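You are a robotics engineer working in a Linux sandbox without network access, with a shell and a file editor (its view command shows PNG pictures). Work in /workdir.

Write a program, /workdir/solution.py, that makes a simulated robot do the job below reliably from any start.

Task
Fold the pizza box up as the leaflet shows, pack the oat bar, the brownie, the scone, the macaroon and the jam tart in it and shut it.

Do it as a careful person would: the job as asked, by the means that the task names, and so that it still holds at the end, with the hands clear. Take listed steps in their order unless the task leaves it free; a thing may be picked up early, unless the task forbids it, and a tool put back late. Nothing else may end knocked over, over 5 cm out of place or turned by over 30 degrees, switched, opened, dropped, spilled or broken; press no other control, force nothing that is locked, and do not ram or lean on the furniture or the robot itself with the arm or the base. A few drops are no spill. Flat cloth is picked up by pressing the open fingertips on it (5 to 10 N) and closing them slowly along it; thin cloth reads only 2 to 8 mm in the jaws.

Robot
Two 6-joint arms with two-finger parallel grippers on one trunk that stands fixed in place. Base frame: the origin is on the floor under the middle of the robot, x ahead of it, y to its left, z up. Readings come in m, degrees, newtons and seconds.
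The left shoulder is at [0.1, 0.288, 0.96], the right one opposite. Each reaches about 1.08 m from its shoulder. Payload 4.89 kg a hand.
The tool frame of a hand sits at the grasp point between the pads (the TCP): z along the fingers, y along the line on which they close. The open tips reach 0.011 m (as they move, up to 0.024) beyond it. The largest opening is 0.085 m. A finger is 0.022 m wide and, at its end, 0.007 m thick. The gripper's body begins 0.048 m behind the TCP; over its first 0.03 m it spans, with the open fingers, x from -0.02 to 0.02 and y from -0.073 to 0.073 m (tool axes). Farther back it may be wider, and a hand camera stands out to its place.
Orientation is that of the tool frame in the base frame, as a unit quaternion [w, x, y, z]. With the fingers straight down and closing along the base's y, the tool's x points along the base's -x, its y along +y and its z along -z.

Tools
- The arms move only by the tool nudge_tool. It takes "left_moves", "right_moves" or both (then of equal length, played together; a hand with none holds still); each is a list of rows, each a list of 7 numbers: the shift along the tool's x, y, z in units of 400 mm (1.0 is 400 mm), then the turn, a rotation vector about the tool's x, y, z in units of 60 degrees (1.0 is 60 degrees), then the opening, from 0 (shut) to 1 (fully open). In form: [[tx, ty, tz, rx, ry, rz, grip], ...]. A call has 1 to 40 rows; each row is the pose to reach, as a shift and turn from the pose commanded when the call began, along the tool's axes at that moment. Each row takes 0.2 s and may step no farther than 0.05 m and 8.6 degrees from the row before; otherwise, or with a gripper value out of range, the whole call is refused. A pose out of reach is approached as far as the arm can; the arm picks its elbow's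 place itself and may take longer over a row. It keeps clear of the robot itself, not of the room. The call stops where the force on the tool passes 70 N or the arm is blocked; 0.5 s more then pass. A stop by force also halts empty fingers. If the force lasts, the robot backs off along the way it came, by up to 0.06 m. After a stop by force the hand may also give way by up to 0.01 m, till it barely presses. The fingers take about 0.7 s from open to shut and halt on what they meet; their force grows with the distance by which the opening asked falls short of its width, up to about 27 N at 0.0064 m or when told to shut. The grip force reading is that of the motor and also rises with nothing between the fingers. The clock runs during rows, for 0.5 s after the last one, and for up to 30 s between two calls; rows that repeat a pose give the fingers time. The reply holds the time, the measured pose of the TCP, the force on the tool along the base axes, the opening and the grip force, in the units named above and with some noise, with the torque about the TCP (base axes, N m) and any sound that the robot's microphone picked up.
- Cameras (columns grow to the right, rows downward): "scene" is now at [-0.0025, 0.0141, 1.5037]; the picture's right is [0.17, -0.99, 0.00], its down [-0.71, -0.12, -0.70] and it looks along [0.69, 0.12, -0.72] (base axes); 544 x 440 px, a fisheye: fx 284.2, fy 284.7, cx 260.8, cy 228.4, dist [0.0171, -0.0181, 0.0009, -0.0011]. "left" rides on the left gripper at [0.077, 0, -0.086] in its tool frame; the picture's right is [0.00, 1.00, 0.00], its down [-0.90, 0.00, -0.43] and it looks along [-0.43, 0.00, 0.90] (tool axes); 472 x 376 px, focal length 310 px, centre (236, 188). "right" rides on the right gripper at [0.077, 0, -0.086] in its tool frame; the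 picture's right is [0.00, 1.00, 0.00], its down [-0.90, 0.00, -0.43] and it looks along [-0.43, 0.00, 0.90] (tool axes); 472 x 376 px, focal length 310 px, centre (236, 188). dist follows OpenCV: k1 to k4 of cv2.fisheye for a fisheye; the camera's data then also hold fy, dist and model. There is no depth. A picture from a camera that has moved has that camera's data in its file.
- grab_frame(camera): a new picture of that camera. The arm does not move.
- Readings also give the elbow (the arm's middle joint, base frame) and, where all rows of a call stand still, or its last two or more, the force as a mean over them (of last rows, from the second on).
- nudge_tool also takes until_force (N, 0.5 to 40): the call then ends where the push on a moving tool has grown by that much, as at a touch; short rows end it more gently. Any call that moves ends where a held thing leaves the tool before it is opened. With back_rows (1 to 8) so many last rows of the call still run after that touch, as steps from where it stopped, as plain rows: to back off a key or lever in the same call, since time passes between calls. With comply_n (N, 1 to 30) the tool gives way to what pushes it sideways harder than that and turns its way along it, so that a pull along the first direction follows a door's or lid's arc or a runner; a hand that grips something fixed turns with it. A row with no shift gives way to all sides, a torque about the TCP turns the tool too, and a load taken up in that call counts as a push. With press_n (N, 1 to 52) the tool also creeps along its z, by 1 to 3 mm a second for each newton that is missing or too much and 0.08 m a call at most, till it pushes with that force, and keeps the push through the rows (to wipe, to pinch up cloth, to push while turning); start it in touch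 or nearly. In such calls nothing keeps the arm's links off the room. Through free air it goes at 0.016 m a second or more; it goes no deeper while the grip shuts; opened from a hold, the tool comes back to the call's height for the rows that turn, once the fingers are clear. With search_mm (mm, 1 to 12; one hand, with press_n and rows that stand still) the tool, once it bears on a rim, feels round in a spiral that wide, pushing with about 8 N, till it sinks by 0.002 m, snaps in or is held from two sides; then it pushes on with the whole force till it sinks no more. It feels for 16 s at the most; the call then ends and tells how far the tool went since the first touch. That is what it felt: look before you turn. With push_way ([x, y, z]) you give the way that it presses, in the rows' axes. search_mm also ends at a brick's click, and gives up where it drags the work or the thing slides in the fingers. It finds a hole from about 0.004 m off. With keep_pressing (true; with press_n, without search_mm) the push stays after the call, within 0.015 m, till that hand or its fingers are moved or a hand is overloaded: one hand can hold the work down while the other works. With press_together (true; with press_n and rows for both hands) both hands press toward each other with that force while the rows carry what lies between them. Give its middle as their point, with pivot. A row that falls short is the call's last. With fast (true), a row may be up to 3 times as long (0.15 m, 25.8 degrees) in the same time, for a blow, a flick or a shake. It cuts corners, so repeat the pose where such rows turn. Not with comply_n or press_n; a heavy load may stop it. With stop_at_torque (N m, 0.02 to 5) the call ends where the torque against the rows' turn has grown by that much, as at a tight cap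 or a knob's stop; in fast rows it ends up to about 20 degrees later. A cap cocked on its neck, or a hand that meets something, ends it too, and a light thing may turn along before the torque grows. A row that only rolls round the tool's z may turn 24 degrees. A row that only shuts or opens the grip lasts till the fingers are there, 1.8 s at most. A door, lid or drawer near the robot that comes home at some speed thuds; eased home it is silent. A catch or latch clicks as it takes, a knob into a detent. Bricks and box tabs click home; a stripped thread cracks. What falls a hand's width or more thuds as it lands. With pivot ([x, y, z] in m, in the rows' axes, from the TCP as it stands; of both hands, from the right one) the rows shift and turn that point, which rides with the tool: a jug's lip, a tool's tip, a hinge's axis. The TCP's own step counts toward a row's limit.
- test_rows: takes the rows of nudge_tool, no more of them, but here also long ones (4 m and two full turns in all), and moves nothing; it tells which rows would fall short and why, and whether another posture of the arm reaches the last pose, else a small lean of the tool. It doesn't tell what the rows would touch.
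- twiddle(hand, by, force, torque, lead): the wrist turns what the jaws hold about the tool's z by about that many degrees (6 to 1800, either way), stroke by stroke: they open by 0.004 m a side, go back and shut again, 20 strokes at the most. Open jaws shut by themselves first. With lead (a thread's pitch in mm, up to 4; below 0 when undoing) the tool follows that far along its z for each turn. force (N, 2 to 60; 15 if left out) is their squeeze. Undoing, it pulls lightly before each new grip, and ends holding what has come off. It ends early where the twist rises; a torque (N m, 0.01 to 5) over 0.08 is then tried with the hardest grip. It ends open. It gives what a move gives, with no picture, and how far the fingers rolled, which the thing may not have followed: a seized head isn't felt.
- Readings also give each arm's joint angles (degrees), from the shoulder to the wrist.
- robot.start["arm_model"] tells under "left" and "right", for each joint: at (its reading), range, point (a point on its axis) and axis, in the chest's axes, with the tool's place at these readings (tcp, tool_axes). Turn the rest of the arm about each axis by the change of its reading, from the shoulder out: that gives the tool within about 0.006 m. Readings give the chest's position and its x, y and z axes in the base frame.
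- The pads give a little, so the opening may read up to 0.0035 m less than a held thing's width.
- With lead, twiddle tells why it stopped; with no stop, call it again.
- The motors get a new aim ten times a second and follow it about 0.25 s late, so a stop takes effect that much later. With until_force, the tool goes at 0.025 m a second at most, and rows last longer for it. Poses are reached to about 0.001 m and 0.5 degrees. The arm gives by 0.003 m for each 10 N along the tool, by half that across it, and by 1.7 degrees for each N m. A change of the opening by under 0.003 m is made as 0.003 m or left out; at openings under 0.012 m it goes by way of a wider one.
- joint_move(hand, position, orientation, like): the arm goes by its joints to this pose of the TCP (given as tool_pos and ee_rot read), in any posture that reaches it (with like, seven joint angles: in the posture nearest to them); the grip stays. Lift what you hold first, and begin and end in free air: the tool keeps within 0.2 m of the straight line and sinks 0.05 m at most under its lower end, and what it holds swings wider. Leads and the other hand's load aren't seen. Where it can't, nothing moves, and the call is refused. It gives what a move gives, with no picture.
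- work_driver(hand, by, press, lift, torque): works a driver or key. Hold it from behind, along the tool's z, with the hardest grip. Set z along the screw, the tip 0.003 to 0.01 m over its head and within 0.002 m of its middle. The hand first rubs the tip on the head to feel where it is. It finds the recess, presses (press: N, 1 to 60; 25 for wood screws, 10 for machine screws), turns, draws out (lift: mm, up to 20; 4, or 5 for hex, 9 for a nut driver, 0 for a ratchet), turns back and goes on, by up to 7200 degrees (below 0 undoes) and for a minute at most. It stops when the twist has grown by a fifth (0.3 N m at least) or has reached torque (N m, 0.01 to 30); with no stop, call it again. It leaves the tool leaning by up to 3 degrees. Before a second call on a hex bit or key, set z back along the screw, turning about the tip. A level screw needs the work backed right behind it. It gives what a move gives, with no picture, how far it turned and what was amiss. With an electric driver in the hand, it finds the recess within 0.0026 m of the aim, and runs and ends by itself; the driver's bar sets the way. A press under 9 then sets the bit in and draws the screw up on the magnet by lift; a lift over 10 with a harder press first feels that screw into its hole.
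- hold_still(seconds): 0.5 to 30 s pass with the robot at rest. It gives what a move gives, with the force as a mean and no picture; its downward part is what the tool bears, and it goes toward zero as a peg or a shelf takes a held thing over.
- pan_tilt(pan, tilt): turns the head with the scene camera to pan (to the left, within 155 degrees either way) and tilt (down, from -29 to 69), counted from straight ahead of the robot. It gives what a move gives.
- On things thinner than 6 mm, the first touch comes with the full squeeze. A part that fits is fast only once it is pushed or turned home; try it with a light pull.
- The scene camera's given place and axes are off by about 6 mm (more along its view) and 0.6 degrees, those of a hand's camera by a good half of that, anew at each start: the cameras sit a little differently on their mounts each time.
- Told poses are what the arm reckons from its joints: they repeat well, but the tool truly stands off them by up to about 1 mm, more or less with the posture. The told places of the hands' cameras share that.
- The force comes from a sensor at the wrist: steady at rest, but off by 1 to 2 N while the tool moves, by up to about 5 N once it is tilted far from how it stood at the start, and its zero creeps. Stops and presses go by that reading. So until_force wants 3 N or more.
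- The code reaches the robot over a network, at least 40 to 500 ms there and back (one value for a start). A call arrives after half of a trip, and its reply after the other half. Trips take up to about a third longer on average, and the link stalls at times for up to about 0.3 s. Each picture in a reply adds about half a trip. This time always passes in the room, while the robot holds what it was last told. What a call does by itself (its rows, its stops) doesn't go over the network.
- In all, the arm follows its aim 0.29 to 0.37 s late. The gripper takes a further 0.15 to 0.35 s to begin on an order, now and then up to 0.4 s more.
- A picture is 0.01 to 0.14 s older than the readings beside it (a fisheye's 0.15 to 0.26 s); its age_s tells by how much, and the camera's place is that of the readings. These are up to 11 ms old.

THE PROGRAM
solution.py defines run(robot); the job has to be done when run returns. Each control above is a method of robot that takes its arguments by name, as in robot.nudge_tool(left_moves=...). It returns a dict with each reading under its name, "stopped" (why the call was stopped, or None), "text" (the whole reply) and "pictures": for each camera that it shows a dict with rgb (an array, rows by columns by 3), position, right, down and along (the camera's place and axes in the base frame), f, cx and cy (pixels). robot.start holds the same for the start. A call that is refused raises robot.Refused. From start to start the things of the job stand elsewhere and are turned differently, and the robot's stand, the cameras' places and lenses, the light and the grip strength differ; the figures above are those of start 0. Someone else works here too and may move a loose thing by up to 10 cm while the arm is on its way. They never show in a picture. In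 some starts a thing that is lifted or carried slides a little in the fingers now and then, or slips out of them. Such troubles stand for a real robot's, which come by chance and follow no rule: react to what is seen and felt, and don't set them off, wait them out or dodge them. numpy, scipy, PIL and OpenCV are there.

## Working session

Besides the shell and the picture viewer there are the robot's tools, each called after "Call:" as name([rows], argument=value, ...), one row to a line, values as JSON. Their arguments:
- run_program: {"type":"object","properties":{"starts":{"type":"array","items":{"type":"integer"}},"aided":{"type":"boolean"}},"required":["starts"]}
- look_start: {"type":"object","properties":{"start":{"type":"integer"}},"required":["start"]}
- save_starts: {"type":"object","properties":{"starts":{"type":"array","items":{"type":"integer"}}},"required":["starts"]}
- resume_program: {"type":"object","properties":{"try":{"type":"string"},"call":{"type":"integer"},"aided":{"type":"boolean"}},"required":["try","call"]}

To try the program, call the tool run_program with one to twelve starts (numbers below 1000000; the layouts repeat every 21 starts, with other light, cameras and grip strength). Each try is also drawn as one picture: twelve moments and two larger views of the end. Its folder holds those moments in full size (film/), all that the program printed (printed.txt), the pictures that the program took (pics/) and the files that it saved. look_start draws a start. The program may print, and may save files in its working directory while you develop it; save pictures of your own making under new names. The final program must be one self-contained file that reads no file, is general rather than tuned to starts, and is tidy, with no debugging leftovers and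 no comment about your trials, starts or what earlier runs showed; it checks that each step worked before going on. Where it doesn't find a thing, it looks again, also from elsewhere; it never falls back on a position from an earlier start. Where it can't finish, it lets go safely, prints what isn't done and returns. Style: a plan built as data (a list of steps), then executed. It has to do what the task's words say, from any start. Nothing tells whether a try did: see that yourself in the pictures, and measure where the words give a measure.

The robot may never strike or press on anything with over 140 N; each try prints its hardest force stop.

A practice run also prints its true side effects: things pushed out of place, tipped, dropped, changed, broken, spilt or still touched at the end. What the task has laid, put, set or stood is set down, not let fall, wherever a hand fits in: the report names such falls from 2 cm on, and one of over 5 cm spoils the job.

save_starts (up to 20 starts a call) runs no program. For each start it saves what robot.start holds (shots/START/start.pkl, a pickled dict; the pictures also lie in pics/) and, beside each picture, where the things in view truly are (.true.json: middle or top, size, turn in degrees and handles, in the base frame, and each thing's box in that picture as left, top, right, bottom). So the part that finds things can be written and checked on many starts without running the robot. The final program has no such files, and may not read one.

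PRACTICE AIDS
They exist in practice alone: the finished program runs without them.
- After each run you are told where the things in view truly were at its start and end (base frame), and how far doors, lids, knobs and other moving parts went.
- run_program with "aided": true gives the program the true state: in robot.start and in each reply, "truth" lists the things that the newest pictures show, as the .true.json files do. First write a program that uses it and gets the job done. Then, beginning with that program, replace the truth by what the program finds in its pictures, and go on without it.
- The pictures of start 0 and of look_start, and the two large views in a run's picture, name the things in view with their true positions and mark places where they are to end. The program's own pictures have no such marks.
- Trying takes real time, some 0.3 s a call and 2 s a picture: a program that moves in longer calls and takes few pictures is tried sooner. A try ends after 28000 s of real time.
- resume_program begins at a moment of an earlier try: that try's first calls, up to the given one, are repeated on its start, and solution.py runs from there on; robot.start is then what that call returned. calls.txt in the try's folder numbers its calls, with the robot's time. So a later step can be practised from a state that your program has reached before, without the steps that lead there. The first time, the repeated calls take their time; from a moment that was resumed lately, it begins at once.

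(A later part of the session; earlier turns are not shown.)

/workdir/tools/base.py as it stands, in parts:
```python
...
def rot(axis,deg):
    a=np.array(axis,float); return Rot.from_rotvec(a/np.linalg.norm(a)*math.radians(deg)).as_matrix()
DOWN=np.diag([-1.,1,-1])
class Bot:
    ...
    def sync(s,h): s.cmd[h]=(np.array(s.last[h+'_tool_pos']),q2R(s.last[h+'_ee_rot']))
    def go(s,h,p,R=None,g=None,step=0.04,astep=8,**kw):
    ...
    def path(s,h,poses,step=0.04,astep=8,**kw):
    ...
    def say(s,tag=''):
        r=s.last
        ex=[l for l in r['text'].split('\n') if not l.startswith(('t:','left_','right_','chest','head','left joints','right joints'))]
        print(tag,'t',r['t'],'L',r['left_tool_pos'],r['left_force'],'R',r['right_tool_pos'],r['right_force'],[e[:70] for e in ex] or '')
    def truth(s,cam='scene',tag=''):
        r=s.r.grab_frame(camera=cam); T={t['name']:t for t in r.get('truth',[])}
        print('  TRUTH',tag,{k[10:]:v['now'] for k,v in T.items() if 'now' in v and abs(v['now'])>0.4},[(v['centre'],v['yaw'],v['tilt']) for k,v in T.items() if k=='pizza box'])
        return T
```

```bash
cd /workdir; cat tools/base.py > solution.py; cat >> solution.py <<'E'
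def run(robot):
    b=Bot(robot); b.grip={'left':0.7,'right':0}
    C=np.array([0.763,0.003,0.74]); L=0.049
    RL=b.cmd['left'][1]
    b.path('left',[(b.cmd['left'][0],)]*3,press_n=35,keep_pressing=True,push_way=list(RL.T@[0,0,-1])); b.say('press'); b.sync('left')
    Y=rot([0,0,1],90)@DOWN
    s=1 if (Y@[0,1,0])[0]>0 else -1
    R=Y; g=0; tip=[0,s*0.007,0.024]
    off=R@np.array(tip)
    e=np.array([0.6225,-0.05,0.74])-off
    b.go('right',b.cmd['right'][0]+[-0.01,0,0.03])
    b.go('right',e+[-0.01,0,0.03],R,g)
    b.go('right',e+[-0.003,0,0.006])
    b.go('right',e+[-0.003,0,-0.006],until_force=3); b.say('table')
    e[2]=b.last['right_tool_pos'][2]+0.0004
    e[0]+=0.0055
    b.path('right',[(e,)]*2,step=0.003); b.say('push')
    def arc(a): return e+[L*(1-math.cos(math.radians(a))),0,L*math.sin(math.radians(a))]
    for a1 in (12,24,36):
        b.path('right',[(arc(a),) for a in np.arange(a1-10,a1+.1,2)]+[(arc(a1),)]*2); b.say(a1); b.truth()
    H=C+[-0.0915+0.001,-0.053,0.0015]
    def at(a,r=0.04):
        a=math.radians(a); return H+[-r*math.cos(a)-0.0015*math.sin(a),0,r*math.sin(a)-0.0015*math.cos(a)]-off
    for a in (70,90,110,130):
        b.path('right',[(at(x),) for x in np.arange(a-20,a+1,10)]+[(at(a),)]*3,step=0.01); b.say(a)
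        b.truth(tag='held')
        b.path('right',[(at(x),) for x in np.arange(a,a-30,-10)]+[(at(a-30)+[-0.03,0,-0.005],)],step=0.01); b.say('back')
        b.truth(tag='released')
    robot.hold_still(seconds=20); b.truth(tag='later')
    robot.grab_frame(camera='right');robot.grab_frame(camera='left')
E
```

```text
(no output)
```

Call:
resume_program(try="007_start10", call=8, aided=true)

```text
start 10: the program ran to its end; ended at 77 s after 32 calls; force stops 0; side effects: bake box is still touched; picture: runs/011_start10/film.png
truly, at the start (base frame, m): pizza box middle [0.763, 0.003, 0.741], turned -180.0 degrees; oat bar middle [0.866, 0.435, 0.76], turned -18.0 degrees; pizza box inside top [0.763, 0.001, 0.743], turned -180.0 degrees; brownie middle [0.769, 0.458, 0.762], turned -98.0 degrees; scone middle [0.883, 0.345, 0.763], turned -84.0 degrees; macaroon middle [0.797, 0.363, 0.763], turned 166.0 degrees; jam tart middle [0.712, 0.386, 0.76], turned 166.0 degrees; pizza box right back ear middle [0.648, -0.119, 0.741], turned to 0.0 degrees (shut 90.0, open 0.0); pizza box right side middle [0.647, 0.002, 0.741], turned to 0.0 degrees (shut 90.0, open 0.0); pizza box right lid wing middle [0.658, -0.24, 0.741], turned to 0.0 degrees (shut 90.0, open 0.0); pizza box back wall middle [0.764, -0.119, 0.741], turned to -0.0 degrees (shut 90.0, open 0.0); pizza box right front ear middle [0.646, 0.124, 0.741], turned to -0.0 degrees (shut 90.0, open 0.0); pizza box lid middle [0.765, -0.236, 0.741], turned to 0.0 degrees (shut 90.0, open 0.0); pizza box front wall middle [0.763, 0.124, 0.741], turned to -0.0 degrees (shut 90.0, open 0.0); serving board middle [0.807, 0.406, 0.745], turned -104.0 degrees
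truly, at the end (base frame, m): pizza box middle [0.764, 0.003, 0.741], turned -180.0 degrees; pizza box inside top [0.764, 0.001, 0.743], turned -180.0 degrees; pizza box right side middle [0.648, 0.002, 0.741], turned to 0.0 degrees (shut 90.0, open 0.0); pizza box right back ear middle [0.649, -0.119, 0.742], turned to 0.0 degrees (shut 90.0, open 0.0); pizza box front wall middle [0.763, 0.125, 0.741], turned to 0.0 degrees (shut 90.0, open 0.0); pizza box left side middle [0.881, 0.004, 0.741], turned to 0.1 degrees (shut 90.0, open 0.0); pizza box wall top middle [0.763, 0.153, 0.742], turned to -0.0 degrees (shut 90.0, open 0.0); pizza box inner wall middle [0.763, 0.181, 0.742], turned to -0.0 degrees (shut 90.0, open 0.0); pizza box back wall middle [0.765, -0.119, 0.741], turned to 0.0 degrees (shut 90.0, open 0.0); pizza box right front ear middle [0.647, 0.124, 0.742], turned to 0.0 degrees (shut 90.0, open 0.0); pizza box left back ear middle [0.882, -0.117, 0.742], turned to 0.1 degrees (shut 90.0, open 0.0); pizza box right lid wing middle [0.66, -0.24, 0.742], turned to -0.0 degrees (shut 90.0, open 0.0); leaflet middle [0.983, -0.011, 0.888], turned -92.0 degrees; pizza box lid middle [0.766, -0.235, 0.742], turned to -0.0 degrees (shut 90.0, open 0.0); pizza box left lid wing middle [0.873, -0.238, 0.741], turned to 0.0 degrees (shut 90.0, open 0.0); pizza box lid flap middle [0.767, -0.347, 0.742], turned to -0.0 degrees (shut 90.0, open 0.0)
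truly, parts that move: pizza box right back ear turns from 90 (shut) to 0 (open) degrees: 0 at the start, 0 to 0 on the way, 0 at the end; pizza box right side turns from 90 (shut) to 0 (open) degrees: 0 at the start, 0 to 9.3 on the way, 0 at the end; pizza box right lid wing turns from 90 (shut) to 0 (open) degrees: 0 at the start, 0 to 0 on the way, -0 at the end; pizza box back wall turns from 90 (shut) to 0 (open) degrees: -0 at the start, -0 to -0 on the way, 0 at the end; pizza box right front ear turns from 90 (shut) to 0 (open) degrees: -0 at the start, -0 to -0 on the way, 0 at the end; pizza box lid turns from 90 (shut) to 0 (open) degrees: 0 at the start, 0 to 0 on the way, -0 at the end; pizza box front wall turns from 90 (shut) to 0 (open) degrees: -0 at the start, -0 to -0 on the way, 0 at the end; pizza box left side turns from 90 (shut) to 0 (open) degrees: 0 at the start, 0 to 0.1 on the way, 0.1 at the end
press t 15.4 L [0.7898, 0.033, 0.7625] [-4.7, -0.4, 34.7] R [0.6061, -0.017, 0.765] [-0.4, 0.4, -0.2] 
table t 22.7 L [0.7898, 0.033, 0.7624] [-4.3, -0.3, 34.1] R [0.6132, -0.0496, 0.7632] [-0.1, 0.2, 0.5] ['stopped in row 1 (right hand): the force on the tool changed by as muc']
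push t 24.2 L [0.7898, 0.033, 0.7625] [-3.7, -0.2, 34.2] R [0.6173, -0.0501, 0.7636] [-10.5, -1.8, 1.0] 
12 t 26.6 L [0.7901, 0.0331, 0.7625] [-3.8, -0.1, 34.3] R [0.6184, -0.0503, 0.7717] [-8.0, -0.2, -2.5] 
  TRUTH  {'right side': 9.3} [([0.764, 0.003, 0.741], -180.0, 0)]
24 t 29.2 L [0.7901, 0.033, 0.7622] [-5.2, -0.2, 34.5] R [0.6249, -0.0504, 0.7835] [-0.3, -0.3, -0.3] 
  TRUTH  {} [([0.764, 0.003, 0.741], -180.0, 0)]
36 t 32.5 L [0.7901, 0.0331, 0.7625] [-4.9, -0.3, 35.1] R [0.6298, -0.0503, 0.7921] [-1.0, 0.2, -0.8] 
  TRUTH  {} [([0.764, 0.003, 0.741], -180.0, 0)]
70 t 35.3 L [0.7898, 0.0331, 0.7623] [-3.9, -0.4, 34.7] R [0.6498, -0.051, 0.8021] [-0.7, 0.2, -0.5] 
  TRUTH held {} [([0.764, 0.003, 0.741], -180.0, 0)]
back t 38.3 L [0.7898, 0.0332, 0.7624] [-3.0, -0.3, 33.8] R [0.6036, -0.0508, 0.7849] [0.1, -0.1, -0.2] 
  TRUTH released {} [([0.764, 0.003, 0.741], -180.0, 0)]
90 t 41.3 L [0.7898, 0.0331, 0.7623] [-5.2, -0.1, 34.6] R [0.6635, -0.0503, 0.8049] [-1.2, 0.0, -0.1] 
  TRUTH held {} [([0.764, 0.003, 0.741], -180.0, 0)]
back t 43.7 L [0.7898, 0.0331, 0.7623] [-5.0, -0.2, 34.5] R [0.6144, -0.0501, 0.7944] [0.3, -0.3, 0.1] 
  TRUTH released {} [([0.764, 0.003, 0.741], -180.0, 0)]
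110 t 46.9 L [0.7898, 0.0331, 0.7623] [-5.1, 0.1, 34.9] R [0.6771, -0.0503, 0.8033] [-0.5, 0.2, -0.1] 
  TRUTH held {} [([0.764, 0.003, 0.741], -180.0, 0)]
back t 49.3 L [0.7898, 0.0331, 0.7623] [-5.2, -0.2, 34.4] R [0.6267, -0.0507, 0.7995] [0.1, 0.0, 0.6] 
  TRUTH released {} [([0.764, 0.003, 0.741], -180.0, 0)]
130 t 52.6 L [0.7898, 0.0331, 0.7622] [-5.3, -0.1, 34.7] R [0.6897, -0.051, 0.7964] [-0.6, -0.1, 0.1] 
  TRUTH held {} [([0.764, 0.003, 0.741], -180.0, 0)]
back t 55.0 L [0.7898, 0.0331, 0.7623] [-5.0, 0.0, 34.6] R [0.6409, -0.0508, 0.8] [0.1, 0.1, 0.1] 
  TRUTH released {} [([0.764, 0.003, 0.741], -180.0, 0)]
  TRUTH later {} [([0.764, 0.003, 0.741], -180.0, 0)]
```

```bash
cd /workdir; cat $(ls -d runs/* | tail -1)/printed.txt | head -8
```

```text
press t 15.4 L [0.7898, 0.033, 0.7625] [-4.7, -0.4, 34.7] R [0.6061, -0.017, 0.765] [-0.4, 0.4, -0.2] 
table t 22.7 L [0.7898, 0.033, 0.7624] [-4.3, -0.3, 34.1] R [0.6132, -0.0496, 0.7632] [-0.1, 0.2, 0.5] ['stopped in row 1 (right hand): the force on the tool changed by as muc']
push t 24.2 L [0.7898, 0.033, 0.7625] [-3.7, -0.2, 34.2] R [0.6173, -0.0501, 0.7636] [-10.5, -1.8, 1.0] 
12 t 26.6 L [0.7901, 0.0331, 0.7625] [-3.8, -0.1, 34.3] R [0.6184, -0.0503, 0.7717] [-8.0, -0.2, -2.5] 
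  TRUTH  {'right side': 9.3} [([0.764, 0.003, 0.741], -180.0, 0)]
24 t 29.2 L [0.7901, 0.033, 0.7622] [-5.2, -0.2, 34.5] R [0.6249, -0.0504, 0.7835] [-0.3, -0.3, -0.3] 
  TRUTH  {} [([0.764, 0.003, 0.741], -180.0, 0)]
36 t 32.5 L [0.7901, 0.0331, 0.7625] [-4.9, -0.3, 35.1] R [0.6298, -0.0503, 0.7921] [-1.0, 0.2, -0.8] 
```

```bash
cd /workdir; cat tools/base.py > solution.py; cat >> solution.py <<'E'
def run(robot):
    b=Bot(robot); b.grip={'left':0.7,'right':0}
    C=np.array([0.763,0.003,0.74]); L=0.049
    RL=b.cmd['left'][1]
    b.path('left',[(b.cmd['left'][0],)]*3,press_n=35,keep_pressing=True,push_way=list(RL.T@[0,0,-1])); b.say('press'); b.sync('left')
    Y=rot([0,0,1],90)@DOWN
    s=1 if (Y@[0,1,0])[0]>0 else -1
    R=Y; g=0; tip=np.array([0,s*0.007,0.024])
    off=R@tip
    for name,d0,d1,roll,lean in (('roll',0.0055,0.0055,16,0),('rolllean',0.0055,0.0055,20,25),('hard',0.006,0.010,0,0)):
        print('==',name)
        e=np.array([0.6232,-0.05,0.74])
        b.go('right',b.cmd['right'][0]+[-0.03,0,0.0])
        b.go('right',e-off+[-0.01,0,0.03],R,g)
        b.go('right',e-off+[-0.003,0,0.006])
        b.go('right',e-off+[-0.003,0,-0.006],until_force=3); b.say('table')
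        e[2]=b.last['right_tool_pos'][2]+0.0004+off[2]
        b.path('right',[(e-off+[d0,0,0],)]*2,step=0.003); b.say('push')
        def arc(a):
            d=d0+(d1-d0)*min(1,a/20); ar=math.radians(a)
            Rr=rot([0,1,0],-lean*np.clip((a-10)/10,0,1))@rot([1,0,0],roll*np.clip((a-2)/8,0,1))@R
            return (e+[L-(L-d)*math.cos(ar),0,(L-d)*math.sin(ar)]-Rr@tip,Rr)
        b.path('right',[arc(a) for a in np.arange(2,24.1,2)]+[arc(24)]*2); b.say(24); T=b.truth()
        if T['pizza box right side']['now']>10: break
    robot.grab_frame(camera='right')
E
```

```text
(no output)
```

Call:
resume_program(try="007_start10", call=8, aided=true)

```text
start 10: the program ran to its end; ended at 53 s after 23 calls; force stops 0; side effects: bake box is still touched; bake box right side is still touched; picture: runs/012_start10/film.png
truly, at the start (base frame, m): pizza box middle [0.763, 0.003, 0.741], turned -180.0 degrees; oat bar middle [0.866, 0.435, 0.76], turned -18.0 degrees; pizza box inside top [0.763, 0.001, 0.743], turned -180.0 degrees; brownie middle [0.769, 0.458, 0.762], turned -98.0 degrees; scone middle [0.883, 0.345, 0.763], turned -84.0 degrees; macaroon middle [0.797, 0.363, 0.763], turned 166.0 degrees; jam tart middle [0.712, 0.386, 0.76], turned 166.0 degrees; pizza box right back ear middle [0.648, -0.119, 0.741], turned to 0.0 degrees (shut 90.0, open 0.0); pizza box right side middle [0.647, 0.002, 0.741], turned to 0.0 degrees (shut 90.0, open 0.0); pizza box right lid wing middle [0.658, -0.24, 0.741], turned to 0.0 degrees (shut 90.0, open 0.0); pizza box back wall middle [0.764, -0.119, 0.741], turned to -0.0 degrees (shut 90.0, open 0.0); pizza box right front ear middle [0.646, 0.124, 0.741], turned to -0.0 degrees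 (shut 90.0, open 0.0); pizza box lid middle [0.765, -0.236, 0.741], turned to 0.0 degrees (shut 90.0, open 0.0); pizza box front wall middle [0.763, 0.124, 0.741], turned to -0.0 degrees (shut 90.0, open 0.0); serving board middle [0.807, 0.406, 0.745], turned -104.0 degrees
truly, at the end (base frame, m): pizza box middle [0.767, 0.003, 0.741], turned -179.0 degrees; pizza box inside top [0.768, 0.001, 0.743], turned -179.0 degrees; pizza box right side middle [0.652, 0.001, 0.748], turned to 15.3 degrees (shut 90.0, open 0.0); pizza box right back ear middle [0.655, -0.121, 0.748], turned to 0.1 degrees (shut 90.0, open 0.0); pizza box front wall middle [0.765, 0.125, 0.741], turned to 0.0 degrees (shut 90.0, open 0.0); pizza box left side middle [0.884, 0.006, 0.741], turned to 0.0 degrees (shut 90.0, open 0.0); pizza box wall top middle [0.764, 0.153, 0.742], turned to -0.0 degrees (shut 90.0, open 0.0); pizza box inner wall middle [0.764, 0.181, 0.742], turned to -0.0 degrees (shut 90.0, open 0.0); pizza box back wall middle [0.77, -0.119, 0.741], turned to 0.0 degrees (shut 90.0, open 0.0); pizza box right front ear middle [0.649, 0.123, 0.748], turned to 0.1 degrees (shut 90.0, open 0.0); pizza box left back ear middle [0.887, -0.116, 0.742], turned to 0.0 degrees (shut 90.0, open 0.0); pizza box right lid wing middle [0.666, -0.241, 0.742], turned to -0.0 degrees (shut 90.0, open 0.0); leaflet middle [0.983, -0.011, 0.888], turned -92.0 degrees; pizza box lid middle [0.773, -0.235, 0.742], turned to -0.0 degrees (shut 90.0, open 0.0); pizza box left lid wing middle [0.879, -0.236, 0.741], turned to 0.0 degrees (shut 90.0, open 0.0); pizza box lid flap middle [0.775, -0.347, 0.742], turned to -0.0 degrees (shut 90.0, open 0.0)
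truly, parts that move: pizza box right back ear turns from 90 (shut) to 0 (open) degrees: 0 at the start, 0 to 0.1 on the way, 0.1 at the end; pizza box right side turns from 90 (shut) to 0 (open) degrees: 0 at the start, 0 to 15.3 on the way, 15.3 at the end; pizza box right lid wing turns from 90 (shut) to 0 (open) degrees: 0 at the start, 0 to 0 on the way, -0 at the end; pizza box back wall turns from 90 (shut) to 0 (open) degrees: -0 at the start, -0 to -0 on the way, 0 at the end; pizza box right front ear turns from 90 (shut) to 0 (open) degrees: -0 at the start, -0 to 0.1 on the way, 0.1 at the end; pizza box lid turns from 90 (shut) to 0 (open) degrees: 0 at the start, 0 to 0 on the way, -0 at the end; pizza box front wall turns from 90 (shut) to 0 (open) degrees: -0 at the start, -0 to -0 on the way, 0 at the end; pizza box left side turns from 90 (shut) to 0 (open) degrees: 0 at the start, 0 to 0 on the way, 0 at the end
press t 15.4 L [0.7898, 0.033, 0.7625] [-4.7, -0.4, 34.7] R [0.6061, -0.017, 0.765] [-0.4, 0.4, -0.2] 
== roll
table t 24.8 L [0.7897, 0.033, 0.7622] [-3.4, -0.1, 33.8] R [0.6138, -0.0498, 0.7631] [0.4, 0.2, 0.7] ['stopped in row 1 (right hand): the force on the tool changed by as muc']
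push t 26.4 L [0.7899, 0.033, 0.7622] [-2.8, -0.6, 33.6] R [0.6177, -0.0501, 0.7632] [-9.7, 0.4, 1.4] 
24 t 29.9 L [0.7901, 0.033, 0.7621] [-3.0, -0.4, 33.9] R [0.6249, -0.0568, 0.7799] [-0.6, 0.1, -0.3] 
  TRUTH  {} [([0.764, 0.003, 0.741], -179.0, 0)]
== rolllean
table t 36.2 L [0.7901, 0.0332, 0.7623] [-4.7, 1.3, 35.5] R [0.6129, -0.0504, 0.763] [-0.6, -0.2, 1.8] ['stopped in row 1 (right hand): the force on the tool changed by as muc']
push t 37.8 L [0.7901, 0.0332, 0.7624] [-4.2, 1.3, 34.7] R [0.6179, -0.05, 0.7634] [-9.1, -1.5, 1.8] 
24 t 41.3 L [0.7903, 0.0332, 0.7623] [-4.2, 1.0, 34.8] R [0.6166, -0.0579, 0.7749] [-1.3, -0.2, -0.5] 
  TRUTH  {} [([0.765, 0.003, 0.741], -179.0, 0)]
== hard
table t 47.3 L [0.79, 0.0331, 0.7623] [-3.7, -0.7, 33.7] R [0.6131, -0.0493, 0.7631] [0.3, 0.2, 1.0] ['stopped in row 1 (right hand): the force on the tool changed by as muc']
push t 49.0 L [0.7903, 0.0331, 0.7622] [-2.1, -0.2, 33.5] R [0.6189, -0.0503, 0.7631] [-10.1, 0.7, 1.9] 
24 t 52.6 L [0.7913, 0.0333, 0.7622] [0.2, 0.3, 33.3] R [0.6246, -0.0512, 0.7765] [-13.1, -1.9, -2.2] 
  TRUTH  {'right side': 15.3} [([0.767, 0.003, 0.741], -179.0, 0)]
```

```bash
cd /workdir; tail -5 runs/012_start10/calls.txt; cat tools/base.py > solution.py; cat >> solution.py <<'E'
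def run(robot):
    b=Bot(robot); b.grip={'left':0.7,'right':0}
    C=np.array([0.767,0.003,0.74]); L=0.049
    Y=rot([0,0,1],90)@DOWN
    s=1 if (Y@[0,1,0])[0]>0 else -1
    R=Y; g=0; tip=np.array([0,s*0.007,0.024])
    off=R@tip
    e=np.array([0.6232,-0.05,0.7397]); d=0.01; ar=math.radians(24)
    b.cmd['right']=(e+[L-(L-d)*math.cos(ar),0,(L-d)*math.sin(ar)]-off,R)
    p=b.cmd['right'][0]
    for dx,dz in ((0.002,0.003),(0.004,0.006),(0.007,0.009),(0.011,0.011),(0.016,0.013)):
        b.path('right',[(p+[dx,0,dz],)]*3); b.say(dx); b.truth()
    H=C+[-0.0915+0.001,-0.053,0.0015]
    def at(a,r=0.04):
        a=math.radians(a); return H+[-r*math.cos(a)-0.0015*math.sin(a),0,r*math.sin(a)-0.0015*math.cos(a)]-off
    for a in (70,90,110,130):
        b.path('right',[(at(x),) for x in np.arange(a-20,a+1,10)]+[(at(a),)]*3,step=0.01); b.say(a)
        b.truth(tag='held')
        b.path('right',[(at(x),) for x in np.arange(a,a-30,-10)]+[(at(a-30)+[-0.02,0,-0.005],)],step=0.01); b.say('back')
        b.truth(tag='released')
    robot.hold_still(seconds=20); b.truth(tag='later')
    robot.grab_frame(camera='right');robot.grab_frame(camera='left')
E
```

```text
27 47.3 s nudge_tool
28 49.0 s nudge_tool
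29 52.6 s nudge_tool
30 52.8 s grab_frame
31 53.0 s grab_frame
```

Call:
resume_program(try="012_start10", call=29, aided=true)

```text
start 10: the program ran to its end; ended at 104 s after 30 calls; force stops 0; side effects: bake box is still touched; picture: runs/013_start10/film.png
truly, at the start (base frame, m): pizza box middle [0.763, 0.003, 0.741], turned -180.0 degrees; oat bar middle [0.866, 0.435, 0.76], turned -18.0 degrees; pizza box inside top [0.763, 0.001, 0.743], turned -180.0 degrees; brownie middle [0.769, 0.458, 0.762], turned -98.0 degrees; scone middle [0.883, 0.345, 0.763], turned -84.0 degrees; macaroon middle [0.797, 0.363, 0.763], turned 166.0 degrees; jam tart middle [0.712, 0.386, 0.76], turned 166.0 degrees; pizza box right back ear middle [0.648, -0.119, 0.741], turned to 0.0 degrees (shut 90.0, open 0.0); pizza box right side middle [0.647, 0.002, 0.741], turned to 0.0 degrees (shut 90.0, open 0.0); pizza box right lid wing middle [0.658, -0.24, 0.741], turned to 0.0 degrees (shut 90.0, open 0.0); pizza box back wall middle [0.764, -0.119, 0.741], turned to -0.0 degrees (shut 90.0, open 0.0); pizza box right front ear middle [0.646, 0.124, 0.741], turned to -0.0 degrees (shut 90.0, open 0.0); pizza box lid middle [0.765, -0.236, 0.741], turned to 0.0 degrees (shut 90.0, open 0.0); pizza box front wall middle [0.763, 0.124, 0.741], turned to -0.0 degrees (shut 90.0, open 0.0); serving board middle [0.807, 0.406, 0.745], turned -104.0 degrees
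truly, at the end (base frame, m): pizza box middle [0.771, 0.004, 0.741], turned -178.0 degrees; pizza box inside top [0.771, 0.002, 0.743], turned -178.0 degrees; pizza box right side middle [0.658, 0.0, 0.754], turned to 28.8 degrees (shut 90.0, open 0.0); pizza box right back ear middle [0.661, -0.121, 0.754], turned to 0.1 degrees (shut 90.0, open 0.0); pizza box front wall middle [0.767, 0.125, 0.742], turned to 0.0 degrees (shut 90.0, open 0.0); pizza box left side middle [0.888, 0.007, 0.741], turned to 0.1 degrees (shut 90.0, open 0.0); pizza box wall top middle [0.767, 0.154, 0.742], turned to -0.0 degrees (shut 90.0, open 0.0); pizza box back wall middle [0.775, -0.118, 0.741], turned to 0.1 degrees (shut 90.0, open 0.0); pizza box inner wall middle [0.766, 0.182, 0.742], turned to -0.0 degrees (shut 90.0, open 0.0); pizza box right front ear middle [0.654, 0.123, 0.754], turned to 0.1 degrees (shut 90.0, open 0.0); pizza box left back ear middle [0.891, -0.114, 0.742], turned to 0.1 degrees (shut 90.0, open 0.0); pizza box right lid wing middle [0.672, -0.241, 0.742], turned to -0.0 degrees (shut 90.0, open 0.0); leaflet middle [0.983, -0.011, 0.888], turned -92.0 degrees; pizza box lid middle [0.778, -0.234, 0.742], turned to -0.1 degrees (shut 90.0, open 0.0); pizza box left lid wing middle [0.885, -0.235, 0.742], turned to 0.0 degrees (shut 90.0, open 0.0); pizza box lid flap middle [0.782, -0.346, 0.742], turned to 0.0 degrees (shut 90.0, open 0.0)
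truly, parts that move: pizza box right back ear turns from 90 (shut) to 0 (open) degrees: 0 at the start, 0 to 0.1 on the way, 0.1 at the end; pizza box right side turns from 90 (shut) to 0 (open) degrees: 0 at the start, 0 to 59.3 on the way, 28.8 at the end; pizza box right lid wing turns from 90 (shut) to 0 (open) degrees: 0 at the start, 0 to 0 on the way, -0 at the end; pizza box back wall turns from 90 (shut) to 0 (open) degrees: -0 at the start, -0 to 0.1 on the way, 0.1 at the end; pizza box right front ear turns from 90 (shut) to 0 (open) degrees: -0 at the start, -0 to 0.1 on the way, 0.1 at the end; pizza box lid turns from 90 (shut) to 0 (open) degrees: 0 at the start, -0.1 to 0 on the way, -0.1 at the end; pizza box front wall turns from 90 (shut) to 0 (open) degrees: -0 at the start, -0 to -0 on the way, 0 at the end; pizza box left side turns from 90 (shut) to 0 (open) degrees: 0 at the start, 0 to 0.1 on the way, 0.1 at the end
0.002 t 54.0 L [0.7917, 0.0337, 0.7623] [1.0, 0.5, 33.1] R [0.6267, -0.0513, 0.7798] [-14.7, -3.5, -0.3] 
  TRUTH  {'right side': 19.4} [([0.768, 0.003, 0.741], -179.0, 0)]
0.004 t 55.6 L [0.7918, 0.0336, 0.7621] [-0.2, 0.2, 34.4] R [0.6283, -0.0511, 0.7832] [-14.7, -3.3, 0.3] 
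  TRUTH  {'right side': 23.5} [([0.768, 0.003, 0.741], -179.0, 0)]
0.007 t 57.2 L [0.7919, 0.0337, 0.762] [1.1, 0.2, 34.3] R [0.6316, -0.0512, 0.7873] [-16.1, -3.2, 2.9] 
  TRUTH  {'right side': 29.3} [([0.769, 0.003, 0.741], -179.0, 0)]
0.011 t 58.8 L [0.792, 0.0339, 0.762] [2.1, 0.2, 33.9] R [0.6345, -0.0509, 0.7909] [-18.1, -4.0, 6.5] 
  TRUTH  {'right side': 34.2} [([0.77, 0.003, 0.741], -178.0, 0)]
0.016 t 60.4 L [0.7926, 0.0345, 0.7621] [3.2, 1.1, 34.4] R [0.6393, -0.0512, 0.7949] [-20.0, -3.9, 9.9] 
  TRUTH  {'right side': 40.1} [([0.771, 0.004, 0.741], -178.0, 0)]
70 t 62.6 L [0.7926, 0.0345, 0.7621] [2.4, 1.5, 34.4] R [0.6515, -0.0509, 0.8055] [-11.7, -2.7, 10.4] 
  TRUTH held {'right side': 59.3} [([0.771, 0.004, 0.741], -178.0, 0)]
back t 65.8 L [0.7928, 0.0347, 0.7624] [1.1, 2.1, 36.1] R [0.6177, -0.0506, 0.7851] [-0.1, -0.1, -0.2] 
  TRUTH released {'right side': 28.8} [([0.771, 0.004, 0.741], -178.0, 0)]
90 t 69.6 L [0.7924, 0.0346, 0.7621] [1.4, 1.4, 35.0] R [0.6677, -0.0502, 0.8049] [-0.9, -0.1, 0.1] 
  TRUTH held {'right side': 28.8} [([0.771, 0.004, 0.741], -178.0, 0)]
back t 71.8 L [0.7926, 0.0346, 0.7622] [1.4, 2.2, 34.9] R [0.6282, -0.0508, 0.7939] [0.3, -0.2, -0.3] 
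  TRUTH released {'right side': 28.8} [([0.771, 0.004, 0.741], -178.0, 0)]
110 t 74.8 L [0.7925, 0.0346, 0.7622] [0.8, 1.9, 35.6] R [0.6819, -0.0503, 0.8023] [-0.4, -0.1, -0.1] 
  TRUTH held {'right side': 28.8} [([0.771, 0.004, 0.741], -178.0, 0)]
back t 77.0 L [0.7926, 0.0346, 0.7622] [1.0, 2.0, 35.6] R [0.6412, -0.0504, 0.7991] [0.1, -0.1, -0.1] 
  TRUTH released {'right side': 28.8} [([0.771, 0.004, 0.741], -178.0, 0)]
130 t 80.0 L [0.7925, 0.0346, 0.7622] [0.3, 1.8, 35.5] R [0.694, -0.0497, 0.7968] [-0.7, 0.1, -0.2] 
  TRUTH held {'right side': 28.8} [([0.771, 0.004, 0.741], -178.0, 0)]
back t 82.2 L [0.7925, 0.0346, 0.7622] [0.8, 2.0, 34.9] R [0.655, -0.0503, 0.7998] [-0.1, 0.3, 0.1] 
  TRUTH released {'right side': 28.8} [([0.771, 0.004, 0.741], -178.0, 0)]
  TRUTH later {'right side': 28.8} [([0.771, 0.004, 0.741], -178.0, 0)]
```

```bash
cd /workdir; sed -n 40,48p runs/013_start10/calls.txt; cat tools/base.py > solution.py; cat >> solution.py <<'E'
def run(robot):
    b=Bot(robot); b.grip={'left':0.7,'right':0}
    C=np.array([0.771,0.004,0.74]); L=0.049
    Y=rot([0,0,1],90)@DOWN
    s=1 if (Y@[0,1,0])[0]>0 else -1
    R=rot([0,1,0],-35)@Y; g=0; tip=np.array([0,s*0.007,0.024])
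    off=R@tip
    H=C+[-0.0915,-0.01,0.0015]
    def at(a,r=0.038):
        a=math.radians(a); return H+[-r*math.cos(a)-0.0015*math.sin(a),0,r*math.sin(a)-0.0015*math.cos(a)]-off
    b.go('right',at(25)+[-0.04,0,0.03],R)
    b.go('right',at(25)+[-0.02,0,0.0],R)
    a0=25
    for a in (70,90,110,120,130,140,150):
        b.path('right',[(at(x),) for x in np.arange(a0,a+1,5)]+[(at(a),)]*3,step=0.01); b.say(a)
        b.truth(tag='held')
        a0=a-55
        b.path('right',[(at(x),) for x in np.arange(a,a0,-10)],step=0.01); b.say('back')
        b.truth(tag='released')
    robot.hold_still(seconds=20); b.truth(tag='later')
    robot.grab_frame(camera='right');robot.grab_frame(camera='left')
E
```

```text
40 62.6 s nudge_tool
41 62.8 s grab_frame
42 65.8 s nudge_tool
43 65.9 s grab_frame
44 69.6 s nudge_tool
45 69.7 s grab_frame
46 71.8 s nudge_tool
47 72.0 s grab_frame
48 74.8 s nudge_tool
```

Call:
resume_program(try="013_start10", call=42, aided=true)

```text
start 10: the program ran to its end; ended at 138 s after 34 calls; force stops 0; side effects: bake box is still touched; bake box right side is still touched; picture: runs/014_start10/film.png
truly, at the start (base frame, m): pizza box middle [0.763, 0.003, 0.741], turned -180.0 degrees; oat bar middle [0.866, 0.435, 0.76], turned -18.0 degrees; pizza box inside top [0.763, 0.001, 0.743], turned -180.0 degrees; brownie middle [0.769, 0.458, 0.762], turned -98.0 degrees; scone middle [0.883, 0.345, 0.763], turned -84.0 degrees; macaroon middle [0.797, 0.363, 0.763], turned 166.0 degrees; jam tart middle [0.712, 0.386, 0.76], turned 166.0 degrees; pizza box right back ear middle [0.648, -0.119, 0.741], turned to 0.0 degrees (shut 90.0, open 0.0); pizza box right side middle [0.647, 0.002, 0.741], turned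 to 0.0 degrees (shut 90.0, open 0.0); pizza box right lid wing middle [0.658, -0.24, 0.741], turned to 0.0 degrees (shut 90.0, open 0.0); pizza box back wall middle [0.764, -0.119, 0.741], turned to -0.0 degrees (shut 90.0, open 0.0); pizza box right front ear middle [0.646, 0.124, 0.741], turned to -0.0 degrees (shut 90.0, open 0.0); pizza box lid middle [0.765, -0.236, 0.741], turned to 0.0 degrees (shut 90.0, open 0.0); pizza box front wall middle [0.763, 0.124, 0.741], turned to -0.0 degrees (shut 90.0, open 0.0); serving board middle [0.807, 0.406, 0.745], turned -104.0 degrees
truly, at the end (base frame, m): pizza box middle [0.771, 0.004, 0.741], turned -178.0 degrees; pizza box inside top [0.771, 0.002, 0.743], turned -178.0 degrees; pizza box right side middle [0.683, 0.001, 0.766], turned to 97.1 degrees (shut 90.0, open 0.0); pizza box front wall middle [0.768, 0.125, 0.742], turned to 0.0 degrees (shut 90.0, open 0.0); pizza box left side middle [0.888, 0.007, 0.742], turned to 0.1 degrees (shut 90.0, open 0.0); pizza box right back ear middle [0.686, -0.12, 0.766], turned to -0.9 degrees (shut 90.0, open 0.0); pizza box right front ear middle [0.679, 0.123, 0.766], turned to -0.9 degrees (shut 90.0, open 0.0); pizza box left front ear middle [0.884, 0.13, 0.742], turned to 0.0 degrees (shut 90.0, open 0.0); pizza box inner wall middle [0.766, 0.182, 0.742], turned to -0.0 degrees (shut 90.0, open 0.0); pizza box back wall middle [0.775, -0.118, 0.741], turned to 0.1 degrees (shut 90.0, open 0.0); pizza box left back ear middle [0.891, -0.114, 0.742], turned to 0.1 degrees (shut 90.0, open 0.0); leaflet middle [0.983, -0.011, 0.888], turned -92.0 degrees; pizza box right lid wing middle [0.672, -0.241, 0.742], turned to -0.0 degrees (shut 90.0, open 0.0);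 pizza box lid middle [0.779, -0.234, 0.742], turned to -0.1 degrees (shut 90.0, open 0.0); pizza box left lid wing middle [0.885, -0.235, 0.742], turned to 0.0 degrees (shut 90.0, open 0.0); pizza box lid flap middle [0.782, -0.346, 0.742], turned to 0.0 degrees (shut 90.0, open 0.0)
truly, parts that move: pizza box right back ear turns from 90 (shut) to 0 (open) degrees: 0 at the start, -13.6 to 0.1 on the way, -0.9 at the end; pizza box right side turns from 90 (shut) to 0 (open) degrees: 0 at the start, 0 to 141.3 on the way, 97.1 at the end; pizza box right lid wing turns from 90 (shut) to 0 (open) degrees: 0 at the start, 0 to 0 on the way, -0 at the end; pizza box back wall turns from 90 (shut) to 0 (open) degrees: -0 at the start, -0 to 0.1 on the way, 0.1 at the end; pizza box right front ear turns from 90 (shut) to 0 (open) degrees: -0 at the start, -13.7 to 0.1 on the way, -0.9 at the end; pizza box lid turns from 90 (shut) to 0 (open) degrees: 0 at the start, -0.1 to 0 on the way, -0.1 at the end; pizza box front wall turns from 90 (shut) to 0 (open) degrees: -0 at the start, -0 to -0 on the way, 0 at the end; pizza box left side turns from 90 (shut) to 0 (open) degrees: 0 at the start, 0 to 0.1 on the way, 0.1 at the end
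H released {'right side': 36.7} [([0.771, 0.004, 0.741], -178.0, 0)]
90 t 80.5 L [0.7927, 0.0345, 0.7619] [1.4, 1.7, 35.7] R [0.6579, -0.0056, 0.7948] [-5.2, -1.3, -2.2] 
  TRUTH held {'right side': 88.0} [([0.771, 0.004, 0.741], -178.0, 0)]
back t 82.7 L [0.7928, 0.0345, 0.7619] [1.7, 2.0, 35.2] R [0.6298, -0.0061, 0.7798] [-1.4, -0.9, 0.4] 
  TRUTH released {'right side': 50.1} [([0.771, 0.004, 0.741], -178.0, 0)]
110 t 87.5 L [0.7927, 0.0345, 0.7619] [1.3, 2.0, 35.3] R [0.6701, -0.0052, 0.7935] [-5.7, -0.3, 1.4] 
  TRUTH held {'right side': 103.6} [([0.771, 0.004, 0.741], -178.0, 0)]
back t 89.7 L [0.7928, 0.0345, 0.7619] [1.5, 1.6, 35.4] R [0.6397, -0.0061, 0.7891] [-1.9, -1.2, 0.9] 
  TRUTH released {'right side': 65.3} [([0.771, 0.004, 0.741], -178.0, 0)]
120 t 94.2 L [0.7927, 0.0345, 0.7619] [1.6, 1.9, 35.8] R [0.6767, -0.0055, 0.7915] [-5.2, 0.8, 2.9] 
  TRUTH held {'right side': 113.8} [([0.771, 0.004, 0.741], -178.0, 0)]
back t 96.4 L [0.7928, 0.0345, 0.7619] [1.5, 1.9, 35.5] R [0.6463, -0.0059, 0.7918] [-1.0, -0.8, 0.9] 
  TRUTH released {'right side': 72.7} [([0.771, 0.004, 0.741], -178.0, 0)]
130 t 100.8 L [0.7927, 0.0345, 0.7619] [1.5, 1.7, 35.7] R [0.6827, -0.0057, 0.7882] [-3.7, 1.1, 4.7] 
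  TRUTH held {'right side': 124.3} [([0.771, 0.004, 0.741], -178.0, 0)]
back t 103.0 L [0.7928, 0.0345, 0.7619] [1.2, 1.6, 35.5] R [0.652, -0.0059, 0.7935] [-1.1, -1.6, 0.8] 
  TRUTH released {'right side': 80.5} [([0.771, 0.004, 0.741], -178.0, 0)]
140 t 107.4 L [0.7927, 0.0345, 0.7619] [1.6, 1.7, 35.3] R [0.6879, -0.0054, 0.7841] [-4.3, 1.8, 4.8] 
  TRUTH held {'right side': 134.6, 'right back ear': -0.7, 'right front ear': -0.7} [([0.771, 0.004, 0.741], -178.0, 0)]
back t 109.6 L [0.7928, 0.0345, 0.7619] [1.3, 1.9, 35.7] R [0.6589, -0.0058, 0.7953] [-0.7, -0.8, 0.0] 
  TRUTH released {'right side': 89.2, 'right back ear': -0.8, 'right front ear': -0.8} [([0.771, 0.004, 0.741], -178.0, 0)]
150 t 114.1 L [0.7927, 0.0345, 0.7619] [1.4, 1.7, 35.3] R [0.6907, -0.0057, 0.7809] [-7.4, -0.5, 9.8] 
  TRUTH held {'right side': 141.3, 'right back ear': -13.6, 'right front ear': -13.7} [([0.771, 0.004, 0.741], -178.0, 0)]
back t 116.3 L [0.7928, 0.0345, 0.7619] [1.3, 1.9, 35.3] R [0.6653, -0.0057, 0.794] [-0.7, -1.1, 0.6] 
  TRUTH released {'right side': 97.1, 'right back ear': -0.9, 'right front ear': -0.9} [([0.771, 0.004, 0.741], -178.0, 0)]
  TRUTH later {'right side': 97.1, 'right back ear': -0.9, 'right front ear': -0.9} [([0.771, 0.004, 0.741], -178.0, 0)]
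```

```bash
cd /workdir; cat > tools/cam.py <<'E'
import numpy as np, cv2, json, pickle
from PIL import Image
def project(c,P):
    P=np.asarray(P,float); d=P-np.asarray(c['position'])
    x=d@np.asarray(c['right']);y=d@np.asarray(c['down']);z=d@np.asarray(c['along'])
    if c.get('model')=='fisheye':
        r=np.hypot(x,y)+1e-12; th=np.arctan2(r,z); k=c['dist']; t2=th*th
        td=th*(1+t2*(k[0]+t2*(k[1]+t2*(k[2]+t2*k[3]))))
        return np.stack([c['cx']+c['f']*td*x/r,c['cy']+c['fy']*td*y/r],-1)
    z=np.maximum(z,1e-6)
    return np.stack([c['cx']+c['f']*x/z,c['cy']+c['f']*y/z],-1)
def load(p):
    p=p[:-4] if p.endswith('.png') else p
    c=json.load(open(p+'.json')); c['rgb']=np.array(Image.open(p+'.png').convert('RGB')); return c
def ortho(c,x0,x1,y0,y1,res,z=0.74):
    xs=np.arange(x1,x0,-res);ys=np.arange(y1,y0,-res)
    X,Y=np.meshgrid(xs,ys,indexing='ij'); uv=project(c,np.stack([X,Y,np.full_like(X,z)],-1)).astype(np.float32)
    return cv2.remap(c['rgb'],uv[...,0],uv[...,1],cv2.INTER_CUBIC)
def truth(i):
    T={}
    for c in ['scene','left','right']:
        for t in json.load(open(f'/workdir/shots/{i}/pics/000_{c}.true.json'))['things']: T[t['name']]=t
    return T
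E
python3 - <<'E'
import sys; sys.path.insert(0,'/workdir/tools')
from cam import *
ims=[]
res=0.0035
for i in range(21):
    c=load(f'/workdir/shots/{i+21 if i in(14,20,16) else i}/pics/000_scene')
    im=ortho(c,0.1,1.3,-1.1,0.8,res).copy()
    px=lambda x,y:(int((0.8-y)/res),int((1.3-x)/res))
    for y,col in((0.42,(255,0,0)),(-0.42,(0,255,0))):
        cv2.circle(im,px(0.06,y),int(0.925/res),col,1); cv2.circle(im,px(0.06,y),int(1.05/res),col,1)
    cv2.putText(im,str(i),(5,20),0,0.7,(255,255,0),2)
    ims.append(im)
ims+= [ims[0]*0]*3
Image.fromarray(np.vstack([np.hstack(ims[k*4:k*4+4]) for k in range(6)])).save('/workdir/view/a.png')
E
```

```text
Traceback (most recent call last):
  File "<stdin>", line 6, in <module>
  File "/workdir/tools/cam.py", line 14, in load
    c=json.load(open(p+'.json')); c['rgb']=np.array(Image.open(p+'.png').convert('RGB')); return c
                ~~~~^^^^^^^^^^^
FileNotFoundError: [Errno 2] No such file or directory: '/workdir/shots/41/pics/000_scene.json'
```

View /workdir/view/a.png

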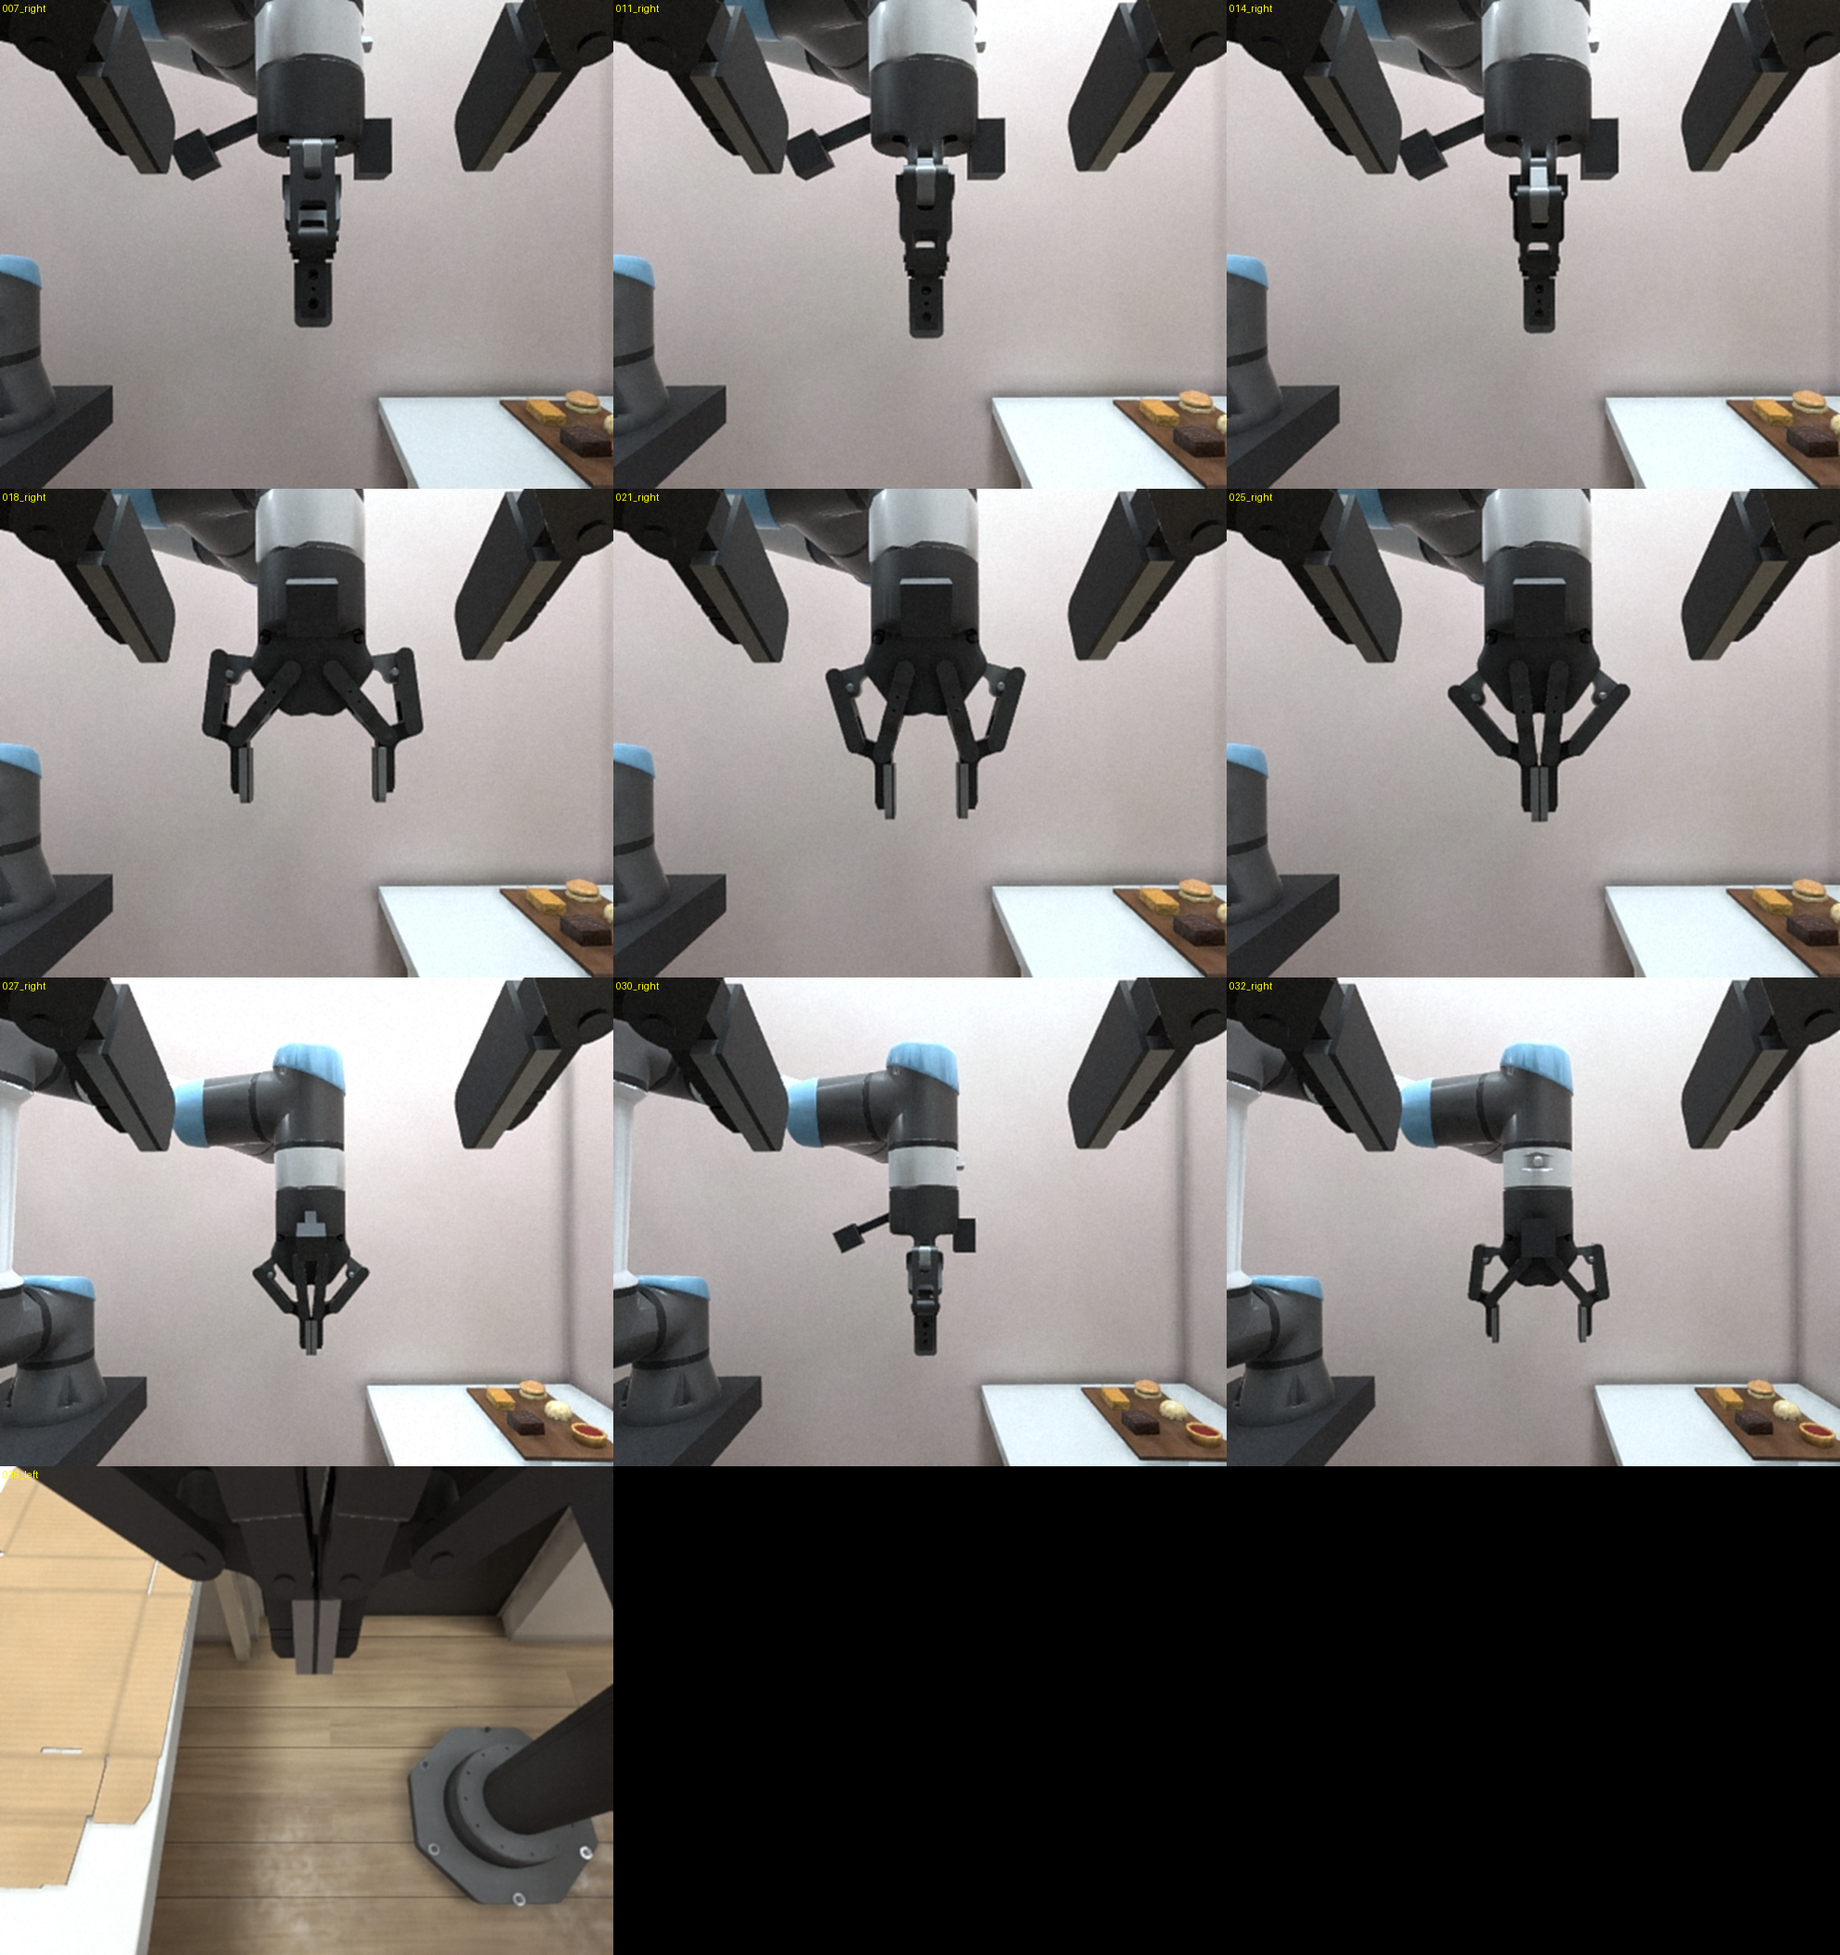

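```bash
cd /workdir; python3 - <<'E'
import sys; sys.path.insert(0,'/workdir/tools')
from cam import *
ims=[]
res=0.004
for i in (0,2,4,7,9,10,11,12,13,15,18,3,35,37,20):
    c=load(f'/workdir/shots/{i}/pics/000_scene')
    im=ortho(c,0.1,1.3,-1.1,0.8,res).copy()
    px=lambda x,y:(int((0.8-y)/res),int((1.3-x)/res))
    for y,col in((0.42,(255,0,0)),(-0.42,(0,255,0))):
        cv2.circle(im,px(0.06,y),int(0.925/res),col,1); cv2.circle(im,px(0.06,y),int(1.05/res),col,1)
    cv2.putText(im,str(i),(5,20),0,0.7,(255,255,0),2)
    ims.append(im)
ims+= [ims[0]*0]*1
Image.fromarray(np.vstack([np.hstack(ims[k*4:k*4+4]) for k in range(4)])).save('/workdir/view/c.png')
E
```

```text
(no output)
```

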